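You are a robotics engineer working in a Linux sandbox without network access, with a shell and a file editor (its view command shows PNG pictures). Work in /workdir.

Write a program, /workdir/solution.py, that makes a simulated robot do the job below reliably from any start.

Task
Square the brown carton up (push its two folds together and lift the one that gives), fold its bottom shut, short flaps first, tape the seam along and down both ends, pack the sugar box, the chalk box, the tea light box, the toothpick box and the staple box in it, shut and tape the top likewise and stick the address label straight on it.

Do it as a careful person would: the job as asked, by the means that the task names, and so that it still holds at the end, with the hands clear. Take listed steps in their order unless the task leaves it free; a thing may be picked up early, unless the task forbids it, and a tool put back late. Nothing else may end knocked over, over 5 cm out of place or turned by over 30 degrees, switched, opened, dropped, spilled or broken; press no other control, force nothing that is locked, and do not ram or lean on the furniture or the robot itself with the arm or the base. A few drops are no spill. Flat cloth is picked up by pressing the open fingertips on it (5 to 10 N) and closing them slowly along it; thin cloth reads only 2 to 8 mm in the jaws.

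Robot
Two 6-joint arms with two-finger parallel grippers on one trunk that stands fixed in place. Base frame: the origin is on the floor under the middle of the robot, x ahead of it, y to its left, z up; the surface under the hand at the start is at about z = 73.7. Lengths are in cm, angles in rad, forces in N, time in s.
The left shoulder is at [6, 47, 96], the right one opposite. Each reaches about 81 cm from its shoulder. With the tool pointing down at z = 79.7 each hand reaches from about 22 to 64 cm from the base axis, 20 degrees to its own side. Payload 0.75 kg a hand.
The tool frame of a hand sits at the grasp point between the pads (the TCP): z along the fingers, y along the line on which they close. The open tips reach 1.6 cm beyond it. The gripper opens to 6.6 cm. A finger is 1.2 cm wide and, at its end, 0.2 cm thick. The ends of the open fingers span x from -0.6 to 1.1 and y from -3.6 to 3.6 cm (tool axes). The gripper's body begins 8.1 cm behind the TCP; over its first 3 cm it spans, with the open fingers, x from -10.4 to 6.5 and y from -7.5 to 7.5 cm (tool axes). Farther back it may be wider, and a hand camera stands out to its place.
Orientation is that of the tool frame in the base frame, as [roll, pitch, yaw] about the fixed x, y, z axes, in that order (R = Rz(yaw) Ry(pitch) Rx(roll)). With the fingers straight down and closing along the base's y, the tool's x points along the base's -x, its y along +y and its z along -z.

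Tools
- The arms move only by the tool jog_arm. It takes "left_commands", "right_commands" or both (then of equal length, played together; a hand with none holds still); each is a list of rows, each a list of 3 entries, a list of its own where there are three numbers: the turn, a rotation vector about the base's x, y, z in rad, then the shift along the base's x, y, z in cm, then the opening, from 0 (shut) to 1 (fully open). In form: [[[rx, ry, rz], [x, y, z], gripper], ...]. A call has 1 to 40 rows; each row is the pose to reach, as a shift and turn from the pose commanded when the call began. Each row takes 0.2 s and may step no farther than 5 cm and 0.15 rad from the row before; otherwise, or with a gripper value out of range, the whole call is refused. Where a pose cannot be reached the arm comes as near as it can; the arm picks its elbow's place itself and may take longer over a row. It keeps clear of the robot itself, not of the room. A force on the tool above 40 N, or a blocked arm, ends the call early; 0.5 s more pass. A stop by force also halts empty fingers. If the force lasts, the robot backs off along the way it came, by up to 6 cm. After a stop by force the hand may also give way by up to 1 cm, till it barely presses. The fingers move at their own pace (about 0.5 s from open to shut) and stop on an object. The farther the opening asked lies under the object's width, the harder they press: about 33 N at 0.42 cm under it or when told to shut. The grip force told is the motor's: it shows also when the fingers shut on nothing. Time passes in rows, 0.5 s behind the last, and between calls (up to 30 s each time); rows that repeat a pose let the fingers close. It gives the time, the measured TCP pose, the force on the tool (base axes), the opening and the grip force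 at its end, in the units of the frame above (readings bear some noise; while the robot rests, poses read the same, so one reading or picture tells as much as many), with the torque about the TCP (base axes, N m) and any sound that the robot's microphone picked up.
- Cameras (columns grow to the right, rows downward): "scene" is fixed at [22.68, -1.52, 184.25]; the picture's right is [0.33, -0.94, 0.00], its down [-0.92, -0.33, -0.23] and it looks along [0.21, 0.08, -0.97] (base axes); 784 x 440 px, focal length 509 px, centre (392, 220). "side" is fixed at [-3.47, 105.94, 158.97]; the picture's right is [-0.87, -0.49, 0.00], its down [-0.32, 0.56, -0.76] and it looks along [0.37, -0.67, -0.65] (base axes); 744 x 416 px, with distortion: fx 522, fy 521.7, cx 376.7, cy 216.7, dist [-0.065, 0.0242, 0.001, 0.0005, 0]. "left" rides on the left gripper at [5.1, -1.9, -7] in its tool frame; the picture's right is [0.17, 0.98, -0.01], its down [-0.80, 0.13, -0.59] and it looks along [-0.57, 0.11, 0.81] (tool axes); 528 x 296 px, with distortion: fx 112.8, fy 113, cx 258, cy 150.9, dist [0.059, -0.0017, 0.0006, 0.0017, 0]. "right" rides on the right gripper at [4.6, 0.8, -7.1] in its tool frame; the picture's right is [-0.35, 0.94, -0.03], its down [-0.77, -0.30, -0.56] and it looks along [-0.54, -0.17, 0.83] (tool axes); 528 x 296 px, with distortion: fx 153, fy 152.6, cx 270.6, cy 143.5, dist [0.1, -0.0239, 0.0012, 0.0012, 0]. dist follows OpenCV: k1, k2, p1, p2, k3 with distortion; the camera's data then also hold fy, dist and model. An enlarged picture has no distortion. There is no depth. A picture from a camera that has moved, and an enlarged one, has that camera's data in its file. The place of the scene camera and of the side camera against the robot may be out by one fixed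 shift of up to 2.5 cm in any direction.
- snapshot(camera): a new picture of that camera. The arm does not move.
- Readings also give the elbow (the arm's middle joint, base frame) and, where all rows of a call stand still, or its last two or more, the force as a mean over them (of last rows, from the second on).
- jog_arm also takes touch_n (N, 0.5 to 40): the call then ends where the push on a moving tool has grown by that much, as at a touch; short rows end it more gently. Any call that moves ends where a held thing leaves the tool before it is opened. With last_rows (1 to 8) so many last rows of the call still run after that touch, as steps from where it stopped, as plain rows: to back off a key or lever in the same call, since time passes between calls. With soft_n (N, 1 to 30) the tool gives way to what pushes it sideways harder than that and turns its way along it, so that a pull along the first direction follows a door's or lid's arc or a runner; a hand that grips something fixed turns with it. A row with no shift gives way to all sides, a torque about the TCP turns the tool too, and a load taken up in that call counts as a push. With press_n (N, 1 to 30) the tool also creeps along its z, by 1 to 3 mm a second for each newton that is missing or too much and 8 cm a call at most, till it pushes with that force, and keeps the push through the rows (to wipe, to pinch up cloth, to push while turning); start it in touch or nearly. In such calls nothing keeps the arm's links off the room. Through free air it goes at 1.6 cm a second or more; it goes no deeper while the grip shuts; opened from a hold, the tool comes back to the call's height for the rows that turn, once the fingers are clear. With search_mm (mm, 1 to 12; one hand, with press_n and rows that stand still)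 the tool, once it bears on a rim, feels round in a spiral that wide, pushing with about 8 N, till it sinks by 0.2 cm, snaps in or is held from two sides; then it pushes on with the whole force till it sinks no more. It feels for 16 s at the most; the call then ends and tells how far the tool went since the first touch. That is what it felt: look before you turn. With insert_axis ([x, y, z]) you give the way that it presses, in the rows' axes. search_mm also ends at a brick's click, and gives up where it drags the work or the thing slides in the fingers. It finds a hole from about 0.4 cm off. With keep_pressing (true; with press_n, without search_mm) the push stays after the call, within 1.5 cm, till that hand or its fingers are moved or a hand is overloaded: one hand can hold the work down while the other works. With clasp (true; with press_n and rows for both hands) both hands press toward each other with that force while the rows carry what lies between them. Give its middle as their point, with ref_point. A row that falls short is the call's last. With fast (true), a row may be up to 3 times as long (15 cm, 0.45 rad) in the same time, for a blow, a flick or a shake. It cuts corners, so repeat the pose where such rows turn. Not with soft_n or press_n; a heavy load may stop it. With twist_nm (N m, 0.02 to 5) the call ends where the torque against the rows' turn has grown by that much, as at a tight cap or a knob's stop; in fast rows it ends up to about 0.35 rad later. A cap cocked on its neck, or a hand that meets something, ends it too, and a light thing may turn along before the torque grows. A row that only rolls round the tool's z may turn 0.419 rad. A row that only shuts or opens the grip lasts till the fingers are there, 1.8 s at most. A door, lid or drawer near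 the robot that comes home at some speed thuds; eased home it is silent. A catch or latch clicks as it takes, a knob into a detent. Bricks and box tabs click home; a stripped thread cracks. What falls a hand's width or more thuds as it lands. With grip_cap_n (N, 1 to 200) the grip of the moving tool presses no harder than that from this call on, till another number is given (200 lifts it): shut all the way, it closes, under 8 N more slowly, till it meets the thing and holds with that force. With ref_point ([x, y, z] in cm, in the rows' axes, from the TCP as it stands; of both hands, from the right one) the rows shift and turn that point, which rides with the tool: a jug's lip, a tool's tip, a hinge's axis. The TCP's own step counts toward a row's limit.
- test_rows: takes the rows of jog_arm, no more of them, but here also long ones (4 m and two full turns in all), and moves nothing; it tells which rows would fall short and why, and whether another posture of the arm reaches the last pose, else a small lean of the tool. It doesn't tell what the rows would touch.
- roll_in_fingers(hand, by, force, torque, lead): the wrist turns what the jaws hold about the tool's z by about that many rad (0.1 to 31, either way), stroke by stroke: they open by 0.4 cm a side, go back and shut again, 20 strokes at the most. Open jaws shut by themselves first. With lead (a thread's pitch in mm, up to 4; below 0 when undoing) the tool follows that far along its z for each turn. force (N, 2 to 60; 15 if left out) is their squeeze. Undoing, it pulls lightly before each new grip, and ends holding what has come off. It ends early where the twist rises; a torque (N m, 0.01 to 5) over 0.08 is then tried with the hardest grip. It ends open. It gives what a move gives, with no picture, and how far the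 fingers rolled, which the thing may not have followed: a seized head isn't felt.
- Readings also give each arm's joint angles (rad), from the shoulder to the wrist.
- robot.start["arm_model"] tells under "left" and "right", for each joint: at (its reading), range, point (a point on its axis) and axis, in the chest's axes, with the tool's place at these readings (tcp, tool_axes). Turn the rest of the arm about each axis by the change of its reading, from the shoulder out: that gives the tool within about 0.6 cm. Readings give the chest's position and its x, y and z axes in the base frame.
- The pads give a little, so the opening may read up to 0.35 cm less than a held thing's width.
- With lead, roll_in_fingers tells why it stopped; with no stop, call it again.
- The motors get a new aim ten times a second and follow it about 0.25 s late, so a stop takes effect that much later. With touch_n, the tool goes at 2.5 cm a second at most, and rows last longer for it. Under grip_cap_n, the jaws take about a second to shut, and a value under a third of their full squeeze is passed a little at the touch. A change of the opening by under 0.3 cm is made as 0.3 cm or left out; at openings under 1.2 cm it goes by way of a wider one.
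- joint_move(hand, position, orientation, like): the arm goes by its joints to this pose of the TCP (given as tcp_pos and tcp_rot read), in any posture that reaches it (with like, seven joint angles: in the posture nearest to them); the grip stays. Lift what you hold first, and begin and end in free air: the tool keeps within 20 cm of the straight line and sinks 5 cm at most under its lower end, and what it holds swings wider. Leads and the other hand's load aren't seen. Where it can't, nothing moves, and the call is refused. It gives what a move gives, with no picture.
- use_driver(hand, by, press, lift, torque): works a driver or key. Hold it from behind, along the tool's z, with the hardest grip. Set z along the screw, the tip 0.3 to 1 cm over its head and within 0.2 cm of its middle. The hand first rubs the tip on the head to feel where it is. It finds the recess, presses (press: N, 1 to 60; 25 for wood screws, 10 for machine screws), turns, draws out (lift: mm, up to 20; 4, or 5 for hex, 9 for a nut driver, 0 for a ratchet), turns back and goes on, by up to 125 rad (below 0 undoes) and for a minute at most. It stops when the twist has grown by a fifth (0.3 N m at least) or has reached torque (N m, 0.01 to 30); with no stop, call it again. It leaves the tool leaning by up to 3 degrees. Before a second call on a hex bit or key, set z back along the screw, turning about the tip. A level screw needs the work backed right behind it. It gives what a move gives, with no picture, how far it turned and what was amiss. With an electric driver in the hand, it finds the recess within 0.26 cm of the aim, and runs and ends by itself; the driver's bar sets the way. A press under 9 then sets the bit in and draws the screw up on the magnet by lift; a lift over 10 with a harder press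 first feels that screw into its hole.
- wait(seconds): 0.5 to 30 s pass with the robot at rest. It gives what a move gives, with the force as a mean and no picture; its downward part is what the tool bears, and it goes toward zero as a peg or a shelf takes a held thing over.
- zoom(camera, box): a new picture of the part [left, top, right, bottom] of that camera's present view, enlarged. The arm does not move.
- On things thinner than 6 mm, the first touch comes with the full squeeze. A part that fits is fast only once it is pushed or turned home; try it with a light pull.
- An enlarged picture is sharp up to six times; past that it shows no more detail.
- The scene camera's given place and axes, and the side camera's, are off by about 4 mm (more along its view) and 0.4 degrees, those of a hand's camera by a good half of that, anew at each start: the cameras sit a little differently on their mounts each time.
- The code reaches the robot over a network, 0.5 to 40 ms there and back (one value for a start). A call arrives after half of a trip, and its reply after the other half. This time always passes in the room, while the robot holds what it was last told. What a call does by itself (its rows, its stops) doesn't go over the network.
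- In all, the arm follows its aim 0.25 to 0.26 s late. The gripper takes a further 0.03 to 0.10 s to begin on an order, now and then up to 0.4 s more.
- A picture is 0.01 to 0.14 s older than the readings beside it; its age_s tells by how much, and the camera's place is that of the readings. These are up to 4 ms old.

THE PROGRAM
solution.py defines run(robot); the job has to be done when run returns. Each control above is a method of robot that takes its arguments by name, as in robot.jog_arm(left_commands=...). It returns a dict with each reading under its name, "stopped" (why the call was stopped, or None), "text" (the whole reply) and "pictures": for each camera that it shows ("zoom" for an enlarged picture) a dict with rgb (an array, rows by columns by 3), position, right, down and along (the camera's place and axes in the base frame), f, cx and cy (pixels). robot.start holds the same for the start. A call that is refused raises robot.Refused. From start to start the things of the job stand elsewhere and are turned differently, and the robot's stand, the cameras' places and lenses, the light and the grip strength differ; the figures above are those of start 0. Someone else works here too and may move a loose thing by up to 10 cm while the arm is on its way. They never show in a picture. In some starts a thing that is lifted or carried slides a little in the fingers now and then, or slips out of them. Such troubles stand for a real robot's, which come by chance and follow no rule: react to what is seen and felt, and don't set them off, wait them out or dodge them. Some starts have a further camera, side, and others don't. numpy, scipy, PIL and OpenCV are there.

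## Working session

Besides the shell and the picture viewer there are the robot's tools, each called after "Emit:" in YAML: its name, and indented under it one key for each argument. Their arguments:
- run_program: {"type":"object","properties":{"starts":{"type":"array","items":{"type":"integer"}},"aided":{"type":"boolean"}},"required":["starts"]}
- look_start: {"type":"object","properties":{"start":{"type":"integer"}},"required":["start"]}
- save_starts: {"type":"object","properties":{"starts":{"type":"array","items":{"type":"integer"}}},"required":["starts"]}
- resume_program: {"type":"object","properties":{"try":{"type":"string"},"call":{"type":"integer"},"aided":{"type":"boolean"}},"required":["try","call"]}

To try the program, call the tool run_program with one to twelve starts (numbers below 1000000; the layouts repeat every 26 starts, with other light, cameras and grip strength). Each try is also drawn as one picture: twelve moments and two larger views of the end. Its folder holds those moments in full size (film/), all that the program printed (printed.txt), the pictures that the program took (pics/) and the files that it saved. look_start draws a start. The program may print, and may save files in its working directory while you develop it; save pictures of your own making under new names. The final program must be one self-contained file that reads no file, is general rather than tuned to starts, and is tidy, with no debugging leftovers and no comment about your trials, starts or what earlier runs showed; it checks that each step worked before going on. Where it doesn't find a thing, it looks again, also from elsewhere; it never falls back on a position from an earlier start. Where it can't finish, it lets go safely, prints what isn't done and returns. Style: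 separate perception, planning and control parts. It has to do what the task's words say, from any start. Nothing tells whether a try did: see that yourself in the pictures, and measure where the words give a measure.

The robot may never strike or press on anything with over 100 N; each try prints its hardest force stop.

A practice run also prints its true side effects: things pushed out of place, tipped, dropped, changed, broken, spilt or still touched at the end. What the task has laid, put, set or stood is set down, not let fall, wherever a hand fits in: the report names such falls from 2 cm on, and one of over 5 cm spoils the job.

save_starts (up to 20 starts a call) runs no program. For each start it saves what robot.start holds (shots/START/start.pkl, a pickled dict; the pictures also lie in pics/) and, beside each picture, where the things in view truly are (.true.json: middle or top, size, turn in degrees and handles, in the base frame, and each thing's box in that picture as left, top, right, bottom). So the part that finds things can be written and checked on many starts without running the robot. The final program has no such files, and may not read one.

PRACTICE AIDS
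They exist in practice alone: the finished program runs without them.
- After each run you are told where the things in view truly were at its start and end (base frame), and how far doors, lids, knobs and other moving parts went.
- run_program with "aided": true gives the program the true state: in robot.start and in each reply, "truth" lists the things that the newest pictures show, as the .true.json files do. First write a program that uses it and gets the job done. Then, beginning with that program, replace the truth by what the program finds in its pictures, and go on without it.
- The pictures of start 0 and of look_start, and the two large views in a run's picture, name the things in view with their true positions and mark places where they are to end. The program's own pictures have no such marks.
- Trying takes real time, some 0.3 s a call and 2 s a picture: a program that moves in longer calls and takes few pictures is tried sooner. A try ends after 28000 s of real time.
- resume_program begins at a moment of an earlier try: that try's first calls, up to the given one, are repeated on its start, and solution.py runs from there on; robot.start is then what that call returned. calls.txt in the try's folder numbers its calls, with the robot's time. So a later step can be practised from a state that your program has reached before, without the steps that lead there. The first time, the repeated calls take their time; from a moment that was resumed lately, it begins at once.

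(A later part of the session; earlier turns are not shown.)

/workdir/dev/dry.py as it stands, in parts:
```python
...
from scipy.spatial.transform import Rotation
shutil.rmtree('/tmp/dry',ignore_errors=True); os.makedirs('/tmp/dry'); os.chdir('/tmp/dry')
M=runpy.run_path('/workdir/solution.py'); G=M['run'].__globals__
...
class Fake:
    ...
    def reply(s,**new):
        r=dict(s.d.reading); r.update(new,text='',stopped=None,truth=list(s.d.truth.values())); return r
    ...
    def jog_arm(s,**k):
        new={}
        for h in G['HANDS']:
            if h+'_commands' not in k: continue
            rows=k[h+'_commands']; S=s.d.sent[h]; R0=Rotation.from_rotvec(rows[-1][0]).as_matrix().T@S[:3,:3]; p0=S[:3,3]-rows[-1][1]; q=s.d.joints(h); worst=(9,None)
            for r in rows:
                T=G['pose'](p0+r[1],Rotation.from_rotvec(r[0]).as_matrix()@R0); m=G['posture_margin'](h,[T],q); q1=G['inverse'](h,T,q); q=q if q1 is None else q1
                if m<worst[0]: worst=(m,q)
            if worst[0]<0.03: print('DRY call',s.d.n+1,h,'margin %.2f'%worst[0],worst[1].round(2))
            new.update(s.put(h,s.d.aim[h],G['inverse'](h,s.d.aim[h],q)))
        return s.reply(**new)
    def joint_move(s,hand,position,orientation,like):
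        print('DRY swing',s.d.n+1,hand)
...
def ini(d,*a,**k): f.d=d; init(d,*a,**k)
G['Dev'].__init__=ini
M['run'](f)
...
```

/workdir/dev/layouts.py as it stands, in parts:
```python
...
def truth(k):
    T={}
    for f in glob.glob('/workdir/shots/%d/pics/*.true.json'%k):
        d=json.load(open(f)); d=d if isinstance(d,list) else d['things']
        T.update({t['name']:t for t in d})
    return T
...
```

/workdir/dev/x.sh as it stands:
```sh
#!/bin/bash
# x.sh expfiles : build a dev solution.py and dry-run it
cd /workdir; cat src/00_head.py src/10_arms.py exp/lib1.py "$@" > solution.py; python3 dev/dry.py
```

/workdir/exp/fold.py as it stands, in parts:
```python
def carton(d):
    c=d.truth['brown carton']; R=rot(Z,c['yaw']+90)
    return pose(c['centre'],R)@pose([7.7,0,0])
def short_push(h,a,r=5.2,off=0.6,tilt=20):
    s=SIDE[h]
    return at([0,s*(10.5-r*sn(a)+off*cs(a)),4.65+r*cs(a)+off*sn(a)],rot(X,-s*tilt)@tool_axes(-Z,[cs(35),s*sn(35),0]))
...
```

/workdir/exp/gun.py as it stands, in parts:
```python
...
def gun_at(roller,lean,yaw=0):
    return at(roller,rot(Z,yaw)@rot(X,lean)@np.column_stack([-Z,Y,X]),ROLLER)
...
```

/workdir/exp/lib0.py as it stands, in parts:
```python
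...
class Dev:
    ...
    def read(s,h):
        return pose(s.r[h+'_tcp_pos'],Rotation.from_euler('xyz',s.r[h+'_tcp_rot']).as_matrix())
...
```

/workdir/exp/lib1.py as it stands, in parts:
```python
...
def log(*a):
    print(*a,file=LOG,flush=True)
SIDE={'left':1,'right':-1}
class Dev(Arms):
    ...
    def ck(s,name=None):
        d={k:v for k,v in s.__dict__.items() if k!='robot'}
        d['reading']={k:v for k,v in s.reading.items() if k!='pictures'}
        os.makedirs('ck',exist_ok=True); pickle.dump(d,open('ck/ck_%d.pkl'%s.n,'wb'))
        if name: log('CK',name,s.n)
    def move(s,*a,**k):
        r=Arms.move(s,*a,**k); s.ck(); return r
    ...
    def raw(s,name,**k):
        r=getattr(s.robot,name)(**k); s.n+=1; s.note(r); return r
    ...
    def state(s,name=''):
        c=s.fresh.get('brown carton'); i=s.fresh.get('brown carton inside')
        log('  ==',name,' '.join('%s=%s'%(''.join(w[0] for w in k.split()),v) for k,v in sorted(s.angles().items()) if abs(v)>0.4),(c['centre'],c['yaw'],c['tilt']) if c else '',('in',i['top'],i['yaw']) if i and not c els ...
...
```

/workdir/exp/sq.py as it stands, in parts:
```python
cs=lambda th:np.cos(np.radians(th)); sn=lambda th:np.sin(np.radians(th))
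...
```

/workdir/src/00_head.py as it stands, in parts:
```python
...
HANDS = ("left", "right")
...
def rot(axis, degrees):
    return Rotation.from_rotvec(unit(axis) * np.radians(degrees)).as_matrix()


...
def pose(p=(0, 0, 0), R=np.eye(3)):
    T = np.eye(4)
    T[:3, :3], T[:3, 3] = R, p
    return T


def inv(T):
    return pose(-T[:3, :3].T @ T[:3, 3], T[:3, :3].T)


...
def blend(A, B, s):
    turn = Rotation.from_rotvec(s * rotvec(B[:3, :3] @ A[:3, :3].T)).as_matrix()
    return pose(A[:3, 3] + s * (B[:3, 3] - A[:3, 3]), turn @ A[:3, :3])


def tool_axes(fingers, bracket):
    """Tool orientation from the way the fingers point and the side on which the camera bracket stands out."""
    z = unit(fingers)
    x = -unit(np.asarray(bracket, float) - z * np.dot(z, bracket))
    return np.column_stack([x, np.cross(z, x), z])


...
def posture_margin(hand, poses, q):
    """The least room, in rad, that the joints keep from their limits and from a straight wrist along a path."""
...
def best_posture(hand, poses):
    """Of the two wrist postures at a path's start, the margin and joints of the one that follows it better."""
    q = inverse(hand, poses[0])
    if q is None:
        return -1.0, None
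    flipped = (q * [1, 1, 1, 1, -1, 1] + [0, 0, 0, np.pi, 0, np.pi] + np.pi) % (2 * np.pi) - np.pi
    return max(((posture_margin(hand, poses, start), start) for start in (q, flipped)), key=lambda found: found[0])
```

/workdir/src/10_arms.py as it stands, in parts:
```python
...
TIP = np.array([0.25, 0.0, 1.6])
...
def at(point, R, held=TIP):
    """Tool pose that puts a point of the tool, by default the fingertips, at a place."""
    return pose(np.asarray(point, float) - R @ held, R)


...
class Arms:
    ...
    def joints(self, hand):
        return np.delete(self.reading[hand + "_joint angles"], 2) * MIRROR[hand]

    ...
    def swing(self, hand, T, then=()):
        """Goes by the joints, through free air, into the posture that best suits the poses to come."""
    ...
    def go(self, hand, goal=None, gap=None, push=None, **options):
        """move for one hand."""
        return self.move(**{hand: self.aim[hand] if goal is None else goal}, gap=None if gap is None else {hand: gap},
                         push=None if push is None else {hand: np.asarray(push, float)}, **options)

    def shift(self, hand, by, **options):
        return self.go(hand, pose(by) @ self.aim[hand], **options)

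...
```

View /workdir/view/a.png

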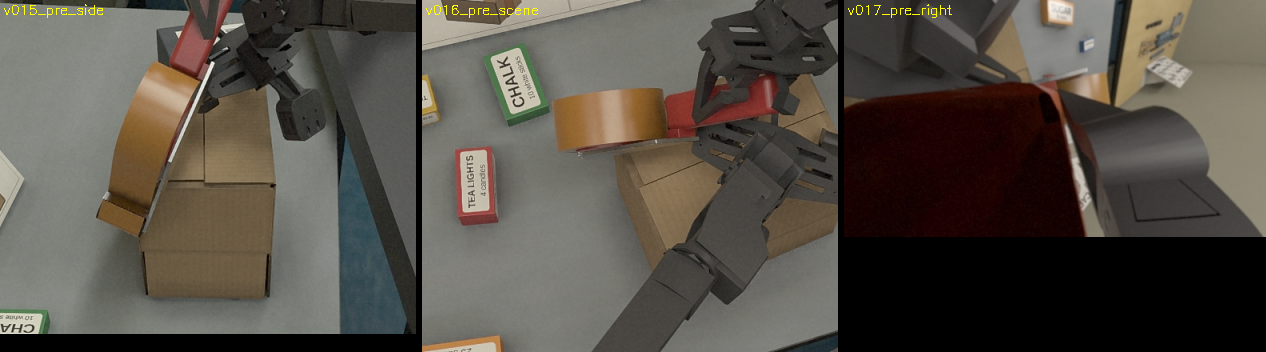

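```bash
cd /workdir && cat > dev/geo.py <<'E'
import numpy as np
from scipy.spatial import cKDTree
def box(x,y,z,s=0.9):
    ax=[np.linspace(a,b,max(2,int(abs(b-a)/s)+2)) for a,b in (x,y,z)]
    P=np.stack(np.meshgrid(*ax,indexing='ij'),-1); m=np.ones(P.shape[:3],bool); m[1:-1,1:-1,1:-1]=0
    return P[m]
def hand_parts(h,gap):
    f=[]
    for z in np.linspace(1.6,-7.6,12):
        w=np.interp(z,[-7.6,-5.2,1.6],[2,2.75,0.85]); t=np.interp(z,[-5.2,1.6],[2.5,0.25]); c=np.interp(z,[-5.2,1.6],[0,.25])
        for s in (1,-1): f.append(box((c-w,c+w),(s*gap/2,s*(gap/2+t)),(z,z)))
    cy=-1.5 if h=='left' else 1.4
    return dict(finger=np.vstack(f),rail=np.vstack([box((-1.8,1.8),(-7.5,7.5),(-10,-7.6)),box((-3.2,3.2),(-4,4),(-10,-7.6))]),
      motor=box((-3.5,1.5),(-2.5,2.5),(-14,-10)),bracket=box((-10.6,-3.5),(-2.4,2.4),(-14,-10)),
      cam=np.vstack([box((3.9,6.1),(cy-1.1,cy+1.1),(-8.8,-6.7)),np.linspace([5,cy,-8],[1.5,0,-12],8)]),wrist=box((-3,3),(-3,3),(-22.5,-14)))
def cyl(c,r,w):
    return np.array([[c[0]+q*np.cos(a),c[1]+q*np.sin(a),z] for a in np.linspace(0,6.28,int(8*r)+6) for q,z in [(r,z) for z in np.linspace(-w,w,6)]+[(r/2,w),(r/2,-w)]])
GUN=dict(handle=box((-6,6),(-1.1,1.1),(-1.6,1.6)),roll=cyl((14.1,2.75),5.25,2.7),roller=cyl((23.55,-3.35),1.15,2.7),plate=np.vstack([np.linspace([5,-1.5,-2.8],[23.5,-4.3,-2.8],20),np.linspace([14,2,-2.8],[23,-1,-2.8],10)]))
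def arm(G,h,T,q,gap,H=None):
    o={k:G['apply'](T,P) for k,P in hand_parts(h,gap).items()}
    _,e,w=G['forward'](h,q); d=G['unit'](w-e); a=G['unit'](np.cross(d,[0,0,1.001])); b=np.cross(d,a)
    o['forearm']=np.array([e+d*s+3*(a*np.cos(t)+b*np.sin(t)) for s in np.linspace(0,30,25) for t in np.linspace(0,6.28,12)])
    if H is not None: o.update({k:G['apply'](T@H,P) for k,P in GUN.items()})
    return o
def near(A,B):
    nb=np.concatenate([[k]*len(P) for k,P in B.items()]); tr=cKDTree(np.vstack(list(B.values()))); best=(9,'','')
    for k,P in A.items():
        d,i=tr.query(P,distance_upper_bound=best[0]); j=d.argmin()
        if d[j]<best[0]: best=(round(float(d[j]),1),k,str(nb[i[j]]))
    return best
def room(A,z):
    t=min((round(float(P[:,2].min()-z),1),k,'table') for k,P in A.items() if k not in ('finger',*GUN))
    p=min((round(float(np.maximum(P[:,0]-20,P[:,2]-83.5).min()),1),k,'platform') for k,P in A.items())
    return min(t,p)
E
python3 - <<'E'
s=open('/workdir/dev/dry.py').read()
s=s.replace("shutil.rmtree","sys.path.insert(0,'/workdir/dev'); import geo\nshutil.rmtree",1)
s=s.replace("        new={}\n","        new={}; tr={h:[(s.d.aim[h],s.d.joints(h))] for h in G['HANDS']}\n")
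s=s.replace("        return s.reply(**new)\n","""            tr[h]=[(T,G['inverse'](h,T)) for T in s.paths[h]]
        out={}
        n=max(map(len,tr.values()))
        for i in sorted({*range(0,n,2),n-1}):
            A={h:geo.arm(G,h,*t[min(i,len(t)-1)],s.d.gap[h],s.d.v['H'] if h=='right' and s.d.burden[h][0]>2 else None) for h,t in tr.items()}
            for key,c in (('arms',geo.near(A['left'],A['right'])),*((h,geo.room(A[h],73.2)) for h in A)): out[key]=min(out.get(key,(99,)),c+(i,))
        for key,c in out.items():
            if c[0]<(3.5 if key=='arms' else 1.5): print('DRY call',s.d.n+1,key,*c,'/',n)
        return s.reply(**new)
""")
s=s.replace("G['Dev'].__init__=ini","""G['Dev'].__init__=ini; cm=G['Arms'].commands; f.paths={}
def com(d,h,path,*a): f.paths[h]=path; return cm(d,h,path,*a)
G['Arms'].commands=com""")
open('/workdir/dev/dry.py','w').write(s)
E
cat > exp/turn.py <<'E'
def flap_grip(h,pitch,splay=0,back=0,x=3):
    s=SIDE[h]; R=tool_axes([-sn(pitch),0,-cs(pitch)],X)
    return pose([0,s*10.5,4.65],rot(X,-s*splay))@at(np.array([x,s*0.2,4.8])-back*R[:,2],R)
def reach(d,h,path):
    m=posture_margin(h,[blend(d.aim[h],path[0],s) for s in np.linspace(0,1,12)]+path,d.joints(h)); log(h,'margin %.2f'%m,'%.2f'%best_posture(h,path)[0])
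    if m<0.05: d.swing(h,path[0],path[1:])
def both(f): return {h:f(h) for h in HANDS}
def stand(d,C0,foot=12.65,pitch=38,splay=15):
    z=C0[2,3]; C1=pose([35,0,z]); C2=pose([37,0,z+foot],rot(Z,-45))
    K=lambda ph,up:blend(C0,C1,ph/90)@pose([0,0,7.9*cs(ph)+foot*sn(ph)+up],rot(Y,ph-90))
    turn=both(lambda h:[K(ph,2)@flap_grip(h,pitch,splay*ph/90) for ph in range(0,91,15)])
    d.move(**both(lambda h:pose(10*Z)@d.aim[h]))
    pre=both(lambda h:K(0,0)@flap_grip(h,pitch,0,7))
    out=both(lambda h:pose(C0[:3,1]*SIDE[h]*10+8*Z)@pre[h])
    for h in HANDS: reach(d,h,[out[h],pre[h]]+turn[h])
    d.move(**both(lambda h:[out[h],pre[h]]),gap=both(lambda h:4.5))
    d.move(**both(lambda h:K(0,0)@flap_grip(h,pitch)),speed=6); d.state()
    d.move(gap=both(lambda h:0),hold=4)
    d.move(**turn,speed=8)
    K1=K(90,0.5)
    d.move(**both(lambda h:K1@flap_grip(h,pitch,splay)),speed=3); d.state()
    d.move(gap=both(lambda h:3.5),hold=3)
    G=lambda h,up=0:pose(up*Z)@flap_grip(h,-15,5,x=1)
    d.move(**both(lambda h:K1@G(h)),speed=6); d.state()
    d.move(gap=both(lambda h:0),hold=4)
    d.move(**both(lambda h:[blend(K1,pose(0.5*Z)@C2,s)@G(h,u) for s,u in ((0,1.5),(.33,1.5),(.66,1.5),(1,1.5),(1,0.2))]),speed=8); d.state()
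    d.move(gap=both(lambda h:3),hold=3)
    d.move(**both(lambda h:C2@G(h,4.5)),speed=6); d.state('stood')
E
python3 - <<'E'
s=open('/workdir/exp/fold.py').read()
s=s[:s.index('def short_push')]+'''def short_push(h,a,r=5.0,off=0.4):
    s=SIDE[h]; R=rot(Y,np.interp(a,[40,100],[-18,0]))@rot(X,-s*np.interp(a,[0,40,90,135],[12,20,20,6]))@tool_axes(-Z,[cs(35),s*sn(35),0])
    return at([0,s*(10.5-r*sn(a)+off*cs(a)),4.65+r*cs(a)+off*sn(a)],R)
def fold_short(d,K):
    P=lambda h,a,up=0:K@pose(up*Z)@short_push(h,a)
    d.move(**both(lambda h:[P(h,-20,4.5),P(h,-20)]),gap=both(lambda h:0),speed=8)
    for seq in ((0,20,40),(60,80,100),(120,140)):
        a=seq[-1]; d.move(**both(lambda h:[P(h,a) for a in seq]),push=both(lambda h:-3*(SIDE[h]*cs(a)*K[:3,1]+sn(a)*Z)),speed=8); d.state(a)
    d.raw('wait',seconds=4)
    d.move(**both(lambda h:[P(h,a) for a in (120,90)]),push=both(lambda h:0*Z),speed=8)
    d.move(**both(lambda h:[P(h,60),P(h,20,5)]),speed=8); d.state('back'); d.ck('short')
def far_grip(a,back=0,up=0):
    R=tool_axes([0,cs(15),-sn(15)],-Z)
    return pose([7.5,0,5.05+up],rot(Y,-a))@at([0.2,-7.8-back,5.8],R)
def near_push(a,r=5.2,off=0.2,az=152,le=42,y=2.5):
    R=rot(Z,az)@tool_axes([0,-sn(le),-cs(le)],-Z); sg=-np.sign(R[0,1])
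    return at([-(7.5-r*sn(a)+off*cs(a)),y,5.05+r*cs(a)+off*sn(a)],R,[-0.6,3.3*sg,1.6])
def fold_long(d,K):
    see=lambda n:d.see(n,K[:3,3]+5*Z,40,('side',))
    G=lambda *a:K@far_grip(*a)
    S=lambda up:K@at([-0.8,-0.95,3.3+up],rot(X,-16)@tool_axes(-Z,X))
    d.shift('right',-8*K[:3,1]); reach(d,'right',[G(0,8,4),G(0),G(20),G(40),G(60),G(80)])
    d.move([S(10),S(8)],[G(0,8,4),G(0,5)],gap={'left':6.6,'right':5})
    d.go('right',G(0),speed=6); d.go('right',gap=0,hold=3)
    d.go('left',S(0),speed=6); see('span')
    d.go('right',[G(a) for a in (15,30,45)],speed=5); d.state()
    d.move([S(4),S(10)],[G(45),G(68)],speed=6); d.go('right',G(80)); d.state(); d.ck('far')
    fold_near(d,K)
def fold_near(d,K0):
    K=d.v['K']=K0 if hasattr(d.robot,'fake') else carton(d)
    see=lambda n:d.see(n,K[:3,3]+5*Z,40,('side',))
    P=lambda a,up=0:K@pose(up*Z)@near_push(a)
    G=lambda *a:K0@far_grip(*a)
    reach(d,'left',[P(-18,5),P(90)])
    d.go('left',[P(-18,5),P(-18)]); see('near')
    for seq in ((0,20),(40,55),(68,80)):
        a=seq[-1]; N=6; x=K[:3,0]
        d.move([P(a) for a in seq],push={'left':N*(cs(a)*x-sn(a)*Z),'right':-N*cs(a)*x},speed=5)
        d.state(a)
    see('80')
    d.move(gap={'right':1.5},push={'left':-9*Z,'right':0*Z},hold=2); d.state()
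    d.go('right',G(78,6),speed=5); d.state()
    d.go('left',[P(85),P(90,-0.4)],speed=3,push=-18*Z); d.see('held',K[:3,3]+5*Z,60,('scene',))
'''
open('/workdir/exp/fold.py','w').write(s)
E
cat > exp/e21.py <<'E'
def main(robot):
    d=Dev(robot,('021',29)); z=d.v['F'][2,3]; fake=hasattr(robot,'fake')
    c=d.truth['brown carton']
    stand(d,pose(c['centre'][:2]+[z],rot(Z,c['yaw']+90))@pose([0,-1.0,0])); d.ck('stood')
    now=lambda:pose([37,0,z+12.65],rot(Z,-45)) if fake else carton(d)
    fold_short(d,now()); fold_long(d,now()); d.ck('held')
    if fake:
        d.shift('right',[0,-8,5]); d.burden['right']=(3,TIP); d.v['H']=pose([0,0,0.6],rot(Y,-30)@np.column_stack([Z,Y,-X]))@pose([-3,0,0])
        W=lambda *a:now()@gun_at(*a)@inv(d.v['H'])
        d.swing('right',W([0,14,1],30)); print(d.n)
        for p,l in (([0,12,1],30),([0,12,6.6],30),([0,8,6.6],30)): d.go('right',W(p,l)); print(d.joints('right'))
E
dev/x.sh exp/sq.py exp/turn.py exp/fold.py exp/gun.py exp/e21.py; grep -E "margin|CK" /tmp/dry/log.txt
```

```text
DRY call 32 left 1.1 cam platform 5 / 6
DRY call 32 right 1.1 cam platform 5 / 6
DRY call 33 left 1.1 cam platform 0 / 5
DRY call 33 right 1.1 cam platform 0 / 5
DRY call 44 arms 2.9 rail rail 5 / 6
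DRY call 45 arms 1.7 rail rail 2 / 4
DRY call 47 arms 1.7 rail rail 0 / 4
DRY swing 50 right
DRY call 56 arms 3.2 finger finger 8 / 9
DRY call 57 arms 3.3 finger finger 0 / 9
DRY swing 59 left
DRY call 62 arms 3.3 bracket cam 3 / 4
DRY call 63 arms 0.7 bracket cam 3 / 4
DRY call 64 arms 0.2 bracket cam 3 / 4
DRY call 66 arms 0.2 bracket cam 0 / 4
DRY call 67 arms 0.3 bracket cam 0 / 7
DRY swing 71 right
71
[0.81 0.57 0.88 0.55 1.21 1.38]
[0.81 0.66 0.53 0.52 1.44 1.52]
DRY call 74 arms 1.9 cam plate 1 / 2
[0.81 0.42 0.94 0.54 1.29 1.43]
DRY ok
left margin 0.23 0.23
right margin 0.23 0.23
CK stood 41
CK short 48
right margin -3.09 0.13
CK far 58
left margin -1.00 0.47
CK held 69
```

```bash
cd /workdir && ls && cat src/00_head.py src/10_arms.py
```

```text
__pycache__
dev
exp
pics
runs
shots
solution.py
src
start0
view
import numpy as np
import cv2
from scipy import ndimage, optimize
from scipy.spatial.transform import Rotation

X, Y, Z = np.eye(3)
HANDS = ("left", "right")


def unit(v):
    v = np.asarray(v, float)
    return v / np.linalg.norm(v, axis=-1, keepdims=True)


def rot(axis, degrees):
    return Rotation.from_rotvec(unit(axis) * np.radians(degrees)).as_matrix()


def rotvec(R):
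    return Rotation.from_matrix(R[:3, :3]).as_rotvec()


def pose(p=(0, 0, 0), R=np.eye(3)):
    T = np.eye(4)
    T[:3, :3], T[:3, 3] = R, p
    return T


def inv(T):
    return pose(-T[:3, :3].T @ T[:3, 3], T[:3, :3].T)


def apply(T, points):
    return np.asarray(points, float) @ T[:3, :3].T + T[:3, 3]


def blend(A, B, s):
    turn = Rotation.from_rotvec(s * rotvec(B[:3, :3] @ A[:3, :3].T)).as_matrix()
    return pose(A[:3, 3] + s * (B[:3, 3] - A[:3, 3]), turn @ A[:3, :3])


def tool_axes(fingers, bracket):
    """Tool orientation from the way the fingers point and the side on which the camera bracket stands out."""
    z = unit(fingers)
    x = -unit(np.asarray(bracket, float) - z * np.dot(z, bracket))
    return np.column_stack([x, np.cross(z, x), z])


SHOULDER = {"left": np.array([6.0, 47.0, 96.0]), "right": np.array([6.0, -47.0, 96.0])}
MIRROR = {"left": np.array([-1, 1, 1, -1, 1, -1]), "right": np.ones(6)}
UPPER_ARM, FOREARM, HAND_LENGTH = np.array([5.955, 0.0, 30.0]), 30.0, 19.97
JOINT_LOW = np.array([-3.054, -1.815, 0.035, -3.054, -1.832, -3.054])
JOINT_HIGH = np.array([3.054, 1.221, 3.106, 3.054, 2.199, 3.054])
FLANGE = np.array([[0.0, 0, 1], [0, 1, 0], [-1, 0, 0]])


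def rx(a):
    return np.array([[1, 0, 0], [0, np.cos(a), -np.sin(a)], [0, np.sin(a), np.cos(a)]])


def ry(a):
    return np.array([[np.cos(a), 0, np.sin(a)], [0, 1, 0], [-np.sin(a), 0, np.cos(a)]])


def rz(a):
    return np.array([[np.cos(a), -np.sin(a), 0], [np.sin(a), np.cos(a), 0], [0, 0, 1]])


def forward(hand, q):
    """Tool pose, elbow and wrist for six joint angles (signs as on the right arm)."""
    elbow = SHOULDER[hand] + rz(q[0]) @ ry(q[1]) @ UPPER_ARM
    R = rz(q[0]) @ ry(q[1] + q[2] - np.pi / 2)
    wrist = elbow + R[:, 0] * FOREARM
    R = R @ rx(q[3]) @ ry(q[4]) @ rx(q[5])
    return pose(wrist + R[:, 0] * HAND_LENGTH, R @ FLANGE), elbow, wrist


def inverse(hand, T, near=None):
    """Elbow-up joint angles for a tool pose, nearest to a posture; None where it is too far."""
    d = T[:3, 3] - T[:3, 2] * HAND_LENGTH - SHOULDER[hand]
    span, upper = np.linalg.norm(d), np.linalg.norm(UPPER_ARM)
    if not 5 < span < upper + FOREARM:
        return None
    rise = np.arctan2(d[2], np.hypot(d[0], d[1]))
    at_shoulder = np.arccos((upper ** 2 + span ** 2 - FOREARM ** 2) / (2 * upper * span))
    at_wrist = np.arccos((FOREARM ** 2 + span ** 2 - upper ** 2) / (2 * FOREARM * span))
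    q0, q1 = np.arctan2(d[1], d[0]), np.arctan2(UPPER_ARM[2], UPPER_ARM[0]) - rise - at_shoulder
    pitch = at_wrist - rise
    W = (rz(q0) @ ry(pitch)).T @ T[:3, :3] @ FLANGE.T
    q3, q4, q5 = np.arctan2(W[1, 0], -W[2, 0]), np.arccos(np.clip(W[0, 0], -1, 1)), np.arctan2(W[0, 1], W[0, 2])
    q = np.array([q0, q1, pitch - q1 + np.pi / 2, q3, q4, q5])
    if near is None:
        return q
    both = np.array([q, q * [1, 1, 1, 1, -1, 1] + [0, 0, 0, np.pi, 0, np.pi]])
    both = near + (both - near + np.pi) % (2 * np.pi) - np.pi
    return both[np.argmin(np.abs(both - near).sum(axis=1))]


def posture_margin(hand, poses, q):
    """The least room, in rad, that the joints keep from their limits and from a straight wrist along a path."""
    least = np.inf
    for T in poses:
        q = inverse(hand, T, q)
        if q is None:
            return -1.0
        least = min(least, np.min(q - JOINT_LOW), np.min(JOINT_HIGH - q), abs(q[4]) - 0.1, q[2] - 0.35)
    return least


def best_posture(hand, poses):
    """Of the two wrist postures at a path's start, the margin and joints of the one that follows it better."""
    q = inverse(hand, poses[0])
    if q is None:
        return -1.0, None
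    flipped = (q * [1, 1, 1, 1, -1, 1] + [0, 0, 0, np.pi, 0, np.pi] + np.pi) % (2 * np.pi) - np.pi
    return max(((posture_margin(hand, poses, start), start) for start in (q, flipped)), key=lambda found: found[0])


class Halt(Exception):
    """A step has failed."""


TIP = np.array([0.25, 0.0, 1.6])
FULL_OPENING = 6.6
JOINT_STIFFNESS = np.array([72.0, 360.0, 400.0, 100.0, 150.0, 60.0])  # N m / rad
JOINT_SAG = np.array([0.0, 2.75, 1.9, 10.0, 2.5, 15.0]) * 1e-3  # rad / N m of the arm's own weight
JOINT_DRAG = np.array([2.5, 1.5, 2.0, 2.5, 3.0, 2.0]) * 1e-3  # rad
JOINT_DRAG_UNDER_LOAD = np.array([0.0, 1.6, 1.6, 0.0, 0.0, 0.0]) * 1e-3  # rad / N m


def at(point, R, held=TIP):
    """Tool pose that puts a point of the tool, by default the fingertips, at a place."""
    return pose(np.asarray(point, float) - R @ held, R)


def joint_offsets(hand, q, push, burden):
    """How far each joint's command has to lead to bear the arm, a burden and a push, and its friction band."""
    T, elbow, wrist = forward(hand, q)
    shoulder, forearm = SHOULDER[hand], rz(q[0]) @ ry(q[1] + q[2] - np.pi / 2)
    axes = np.array([Z, forearm[:, 1], forearm[:, 1], forearm[:, 0], (forearm @ rx(q[3]))[:, 1], T[:3, 2]])
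    pivots = np.array([shoulder, shoulder, elbow, wrist, wrist, wrist])

    def torques(point, force, last=5):
        return np.sum(np.cross(point - pivots, force) * axes, axis=1) / 100 * (np.arange(6) <= last)

    own = (torques((shoulder + elbow) / 2, 7.8 * Z, 1) + torques((elbow + wrist) / 2, 6.9 * Z, 2)
           + torques(apply(T, [-1, 0, -12]), 9.8 * Z))
    extra = torques(apply(T, TIP), push) + torques(apply(T, burden[1]), burden[0] * Z)
    return JOINT_SAG * own + extra / JOINT_STIFFNESS, JOINT_DRAG + JOINT_DRAG_UNDER_LOAD * np.abs(own + extra)


class Arms:
    """Moves the hands to absolute poses, allowing for the sag, friction and softness of the joints."""

    def __init__(self, robot):
        self.robot, self.reading = robot, robot.start
        self.aim, self.sent, self.drag, self.push = {}, {}, {}, {}
        self.trim = {hand: np.zeros(6) for hand in HANDS}
        self.burden = {hand: (0.0, TIP) for hand in HANDS}
        self.gap = {hand: FULL_OPENING for hand in HANDS}
        for hand in HANDS:
            self.restart(hand, self.pose(hand))

    def restart(self, hand, T):
        self.aim[hand], self.sent[hand] = T.copy(), T.copy()
        self.drag[hand], self.push[hand] = np.zeros(6), np.zeros(3)

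    def call(self, control, **arguments):
        self.reading = getattr(self.robot, control)(**arguments)

    def pose(self, hand):
        return pose(self.reading[hand + "_tcp_pos"], Rotation.from_euler("xyz", self.reading[hand + "_tcp_rot"]).as_matrix())

    def tip(self, hand):
        return apply(self.pose(hand), TIP)

    def joints(self, hand):
        return np.delete(self.reading[hand + "_joint angles"], 2) * MIRROR[hand]

    def opening(self, hand):
        return self.reading[hand + "_opening"]

    def swing(self, hand, T, then=()):
        """Goes by the joints, through free air, into the posture that best suits the poses to come."""
        q = best_posture(hand, [T, *then])[1]
        if q is None:
            raise Halt(f"the {hand} hand cannot reach {T[:3, 3].round()}")
        self.call("joint_move", hand=hand, position=T[:3, 3].tolist(),
                  orientation=Rotation.from_matrix(T[:3, :3]).as_euler("xyz").tolist(),
                  like=np.insert(q * MIRROR[hand], 2, 0).tolist())
        self.restart(hand, T)
        self.trim[hand] = np.zeros(6)

    def commands(self, hand, path, pushes):
        """The poses to command so that the hand follows a path and pushes with the given forces."""
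        poses, before = [], inverse(hand, self.aim[hand], self.joints(hand))
        for T, push in zip(path, pushes):
            q = inverse(hand, T, before)
            if q is None:
                raise Halt(f"the {hand} hand cannot reach {T[:3, 3].round()}")
            lead, band = joint_offsets(hand, q, push, self.burden[hand])
            self.drag[hand] = np.clip(self.drag[hand] + 2 * (q - before), -band, band)
            poses.append(forward(hand, q + lead + self.drag[hand] + self.trim[hand])[0])
            before = q
        return poses

    def move(self, left=None, right=None, gap=None, push=None, speed=15.0, turn=32.0, hold=0, **options):
        """Moves the hands together through a pose or a list of poses each. True if the robot stopped the call.

        gap gives new finger openings in cm, push the forces that the fingertips build up on the way, both by hand.
        """
        gap, push = gap or {}, push or {}
        goals = {hand: [T] if isinstance(T, np.ndarray) else list(T) for hand, T in zip(HANDS, (left, right)) if T is not None}
        legs = max(map(len, goals.values()), default=1)
        for hand in (*gap, *push):
            goals.setdefault(hand, [self.aim[hand]] * legs)
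        self.gap.update(gap)
        ramp = max([np.linalg.norm(push[hand] - self.push[hand]) / 3 for hand in push], default=0) / legs
        paths = {hand: [self.aim[hand]] for hand in goals}
        for leg in range(legs):
            ends = {hand: (paths[hand][-1], goals[hand][leg]) for hand in goals}
            rows = int(np.ceil(max(1, ramp, *(travel_time(A, B, speed, turn) / 0.2 - 1e-6 for A, B in ends.values()))))
            for hand, (A, B) in ends.items():
                paths[hand] += [blend(A, B, (row + 1) / rows) for row in range(rows)]
        plans = {}
        for hand, path in paths.items():
            pushes = list(np.linspace(self.push[hand], push.get(hand, self.push[hand]), len(path)))
            plans[hand] = (path[1:] + path[-1:] * hold, pushes[1:] + pushes[-1:] * hold)
        return self.play(plans, options)

    def play(self, plans, options):
        for first in range(0, max(len(path) for path, _ in plans.values()), 40):
            rows = {}
            for hand, (path, pushes) in plans.items():
                path, pushes, origin = path[first:first + 40], pushes[first:first + 40], self.sent[hand]
                poses = self.commands(hand, path, pushes)
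                rows[hand + "_commands"] = [[rotvec(T[:3, :3] @ origin[:3, :3].T).tolist(), (T[:3, 3] - origin[:3, 3]).tolist(),
                                             float(np.clip(self.gap[hand] / FULL_OPENING, 0, 1))] for T in poses]
                self.aim[hand], self.sent[hand], self.push[hand] = path[-1], poses[-1], pushes[-1]
            self.call("jog_arm", **rows, **options)
            short = "out of reach" in self.reading["text"]
            if self.reading["stopped"] or short:
                for hand in plans:
                    self.restart(hand, self.pose(hand))
                if short:
                    raise Halt("an arm fell short of its pose")
                return True
        return False

    def go(self, hand, goal=None, gap=None, push=None, **options):
        """move for one hand."""
        return self.move(**{hand: self.aim[hand] if goal is None else goal}, gap=None if gap is None else {hand: gap},
                         push=None if push is None else {hand: np.asarray(push, float)}, **options)

    def shift(self, hand, by, **options):
        return self.go(hand, pose(by) @ self.aim[hand], **options)

    def settle(self, *hands, within=0.2, tries=3):
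        """Corrects the commands of hands in free air till they read what is aimed at."""
        for _ in range(tries):
            off = [hand for hand in hands if np.linalg.norm(self.tip(hand) - apply(self.aim[hand], TIP)) > within]
            if not off:
                return
            for hand in off:
                q = self.joints(hand)
                error = inverse(hand, self.aim[hand], q) - inverse(hand, self.pose(hand), q)
                self.trim[hand] = self.trim[hand] + 0.8 * error
            self.move(**{hand: self.aim[hand] for hand in off})


def travel_time(A, B, speed, turn):
    return max(np.linalg.norm(B[:3, 3] - A[:3, 3]) / speed, np.degrees(np.linalg.norm(rotvec(B[:3, :3] @ A[:3, :3].T))) / turn)
```

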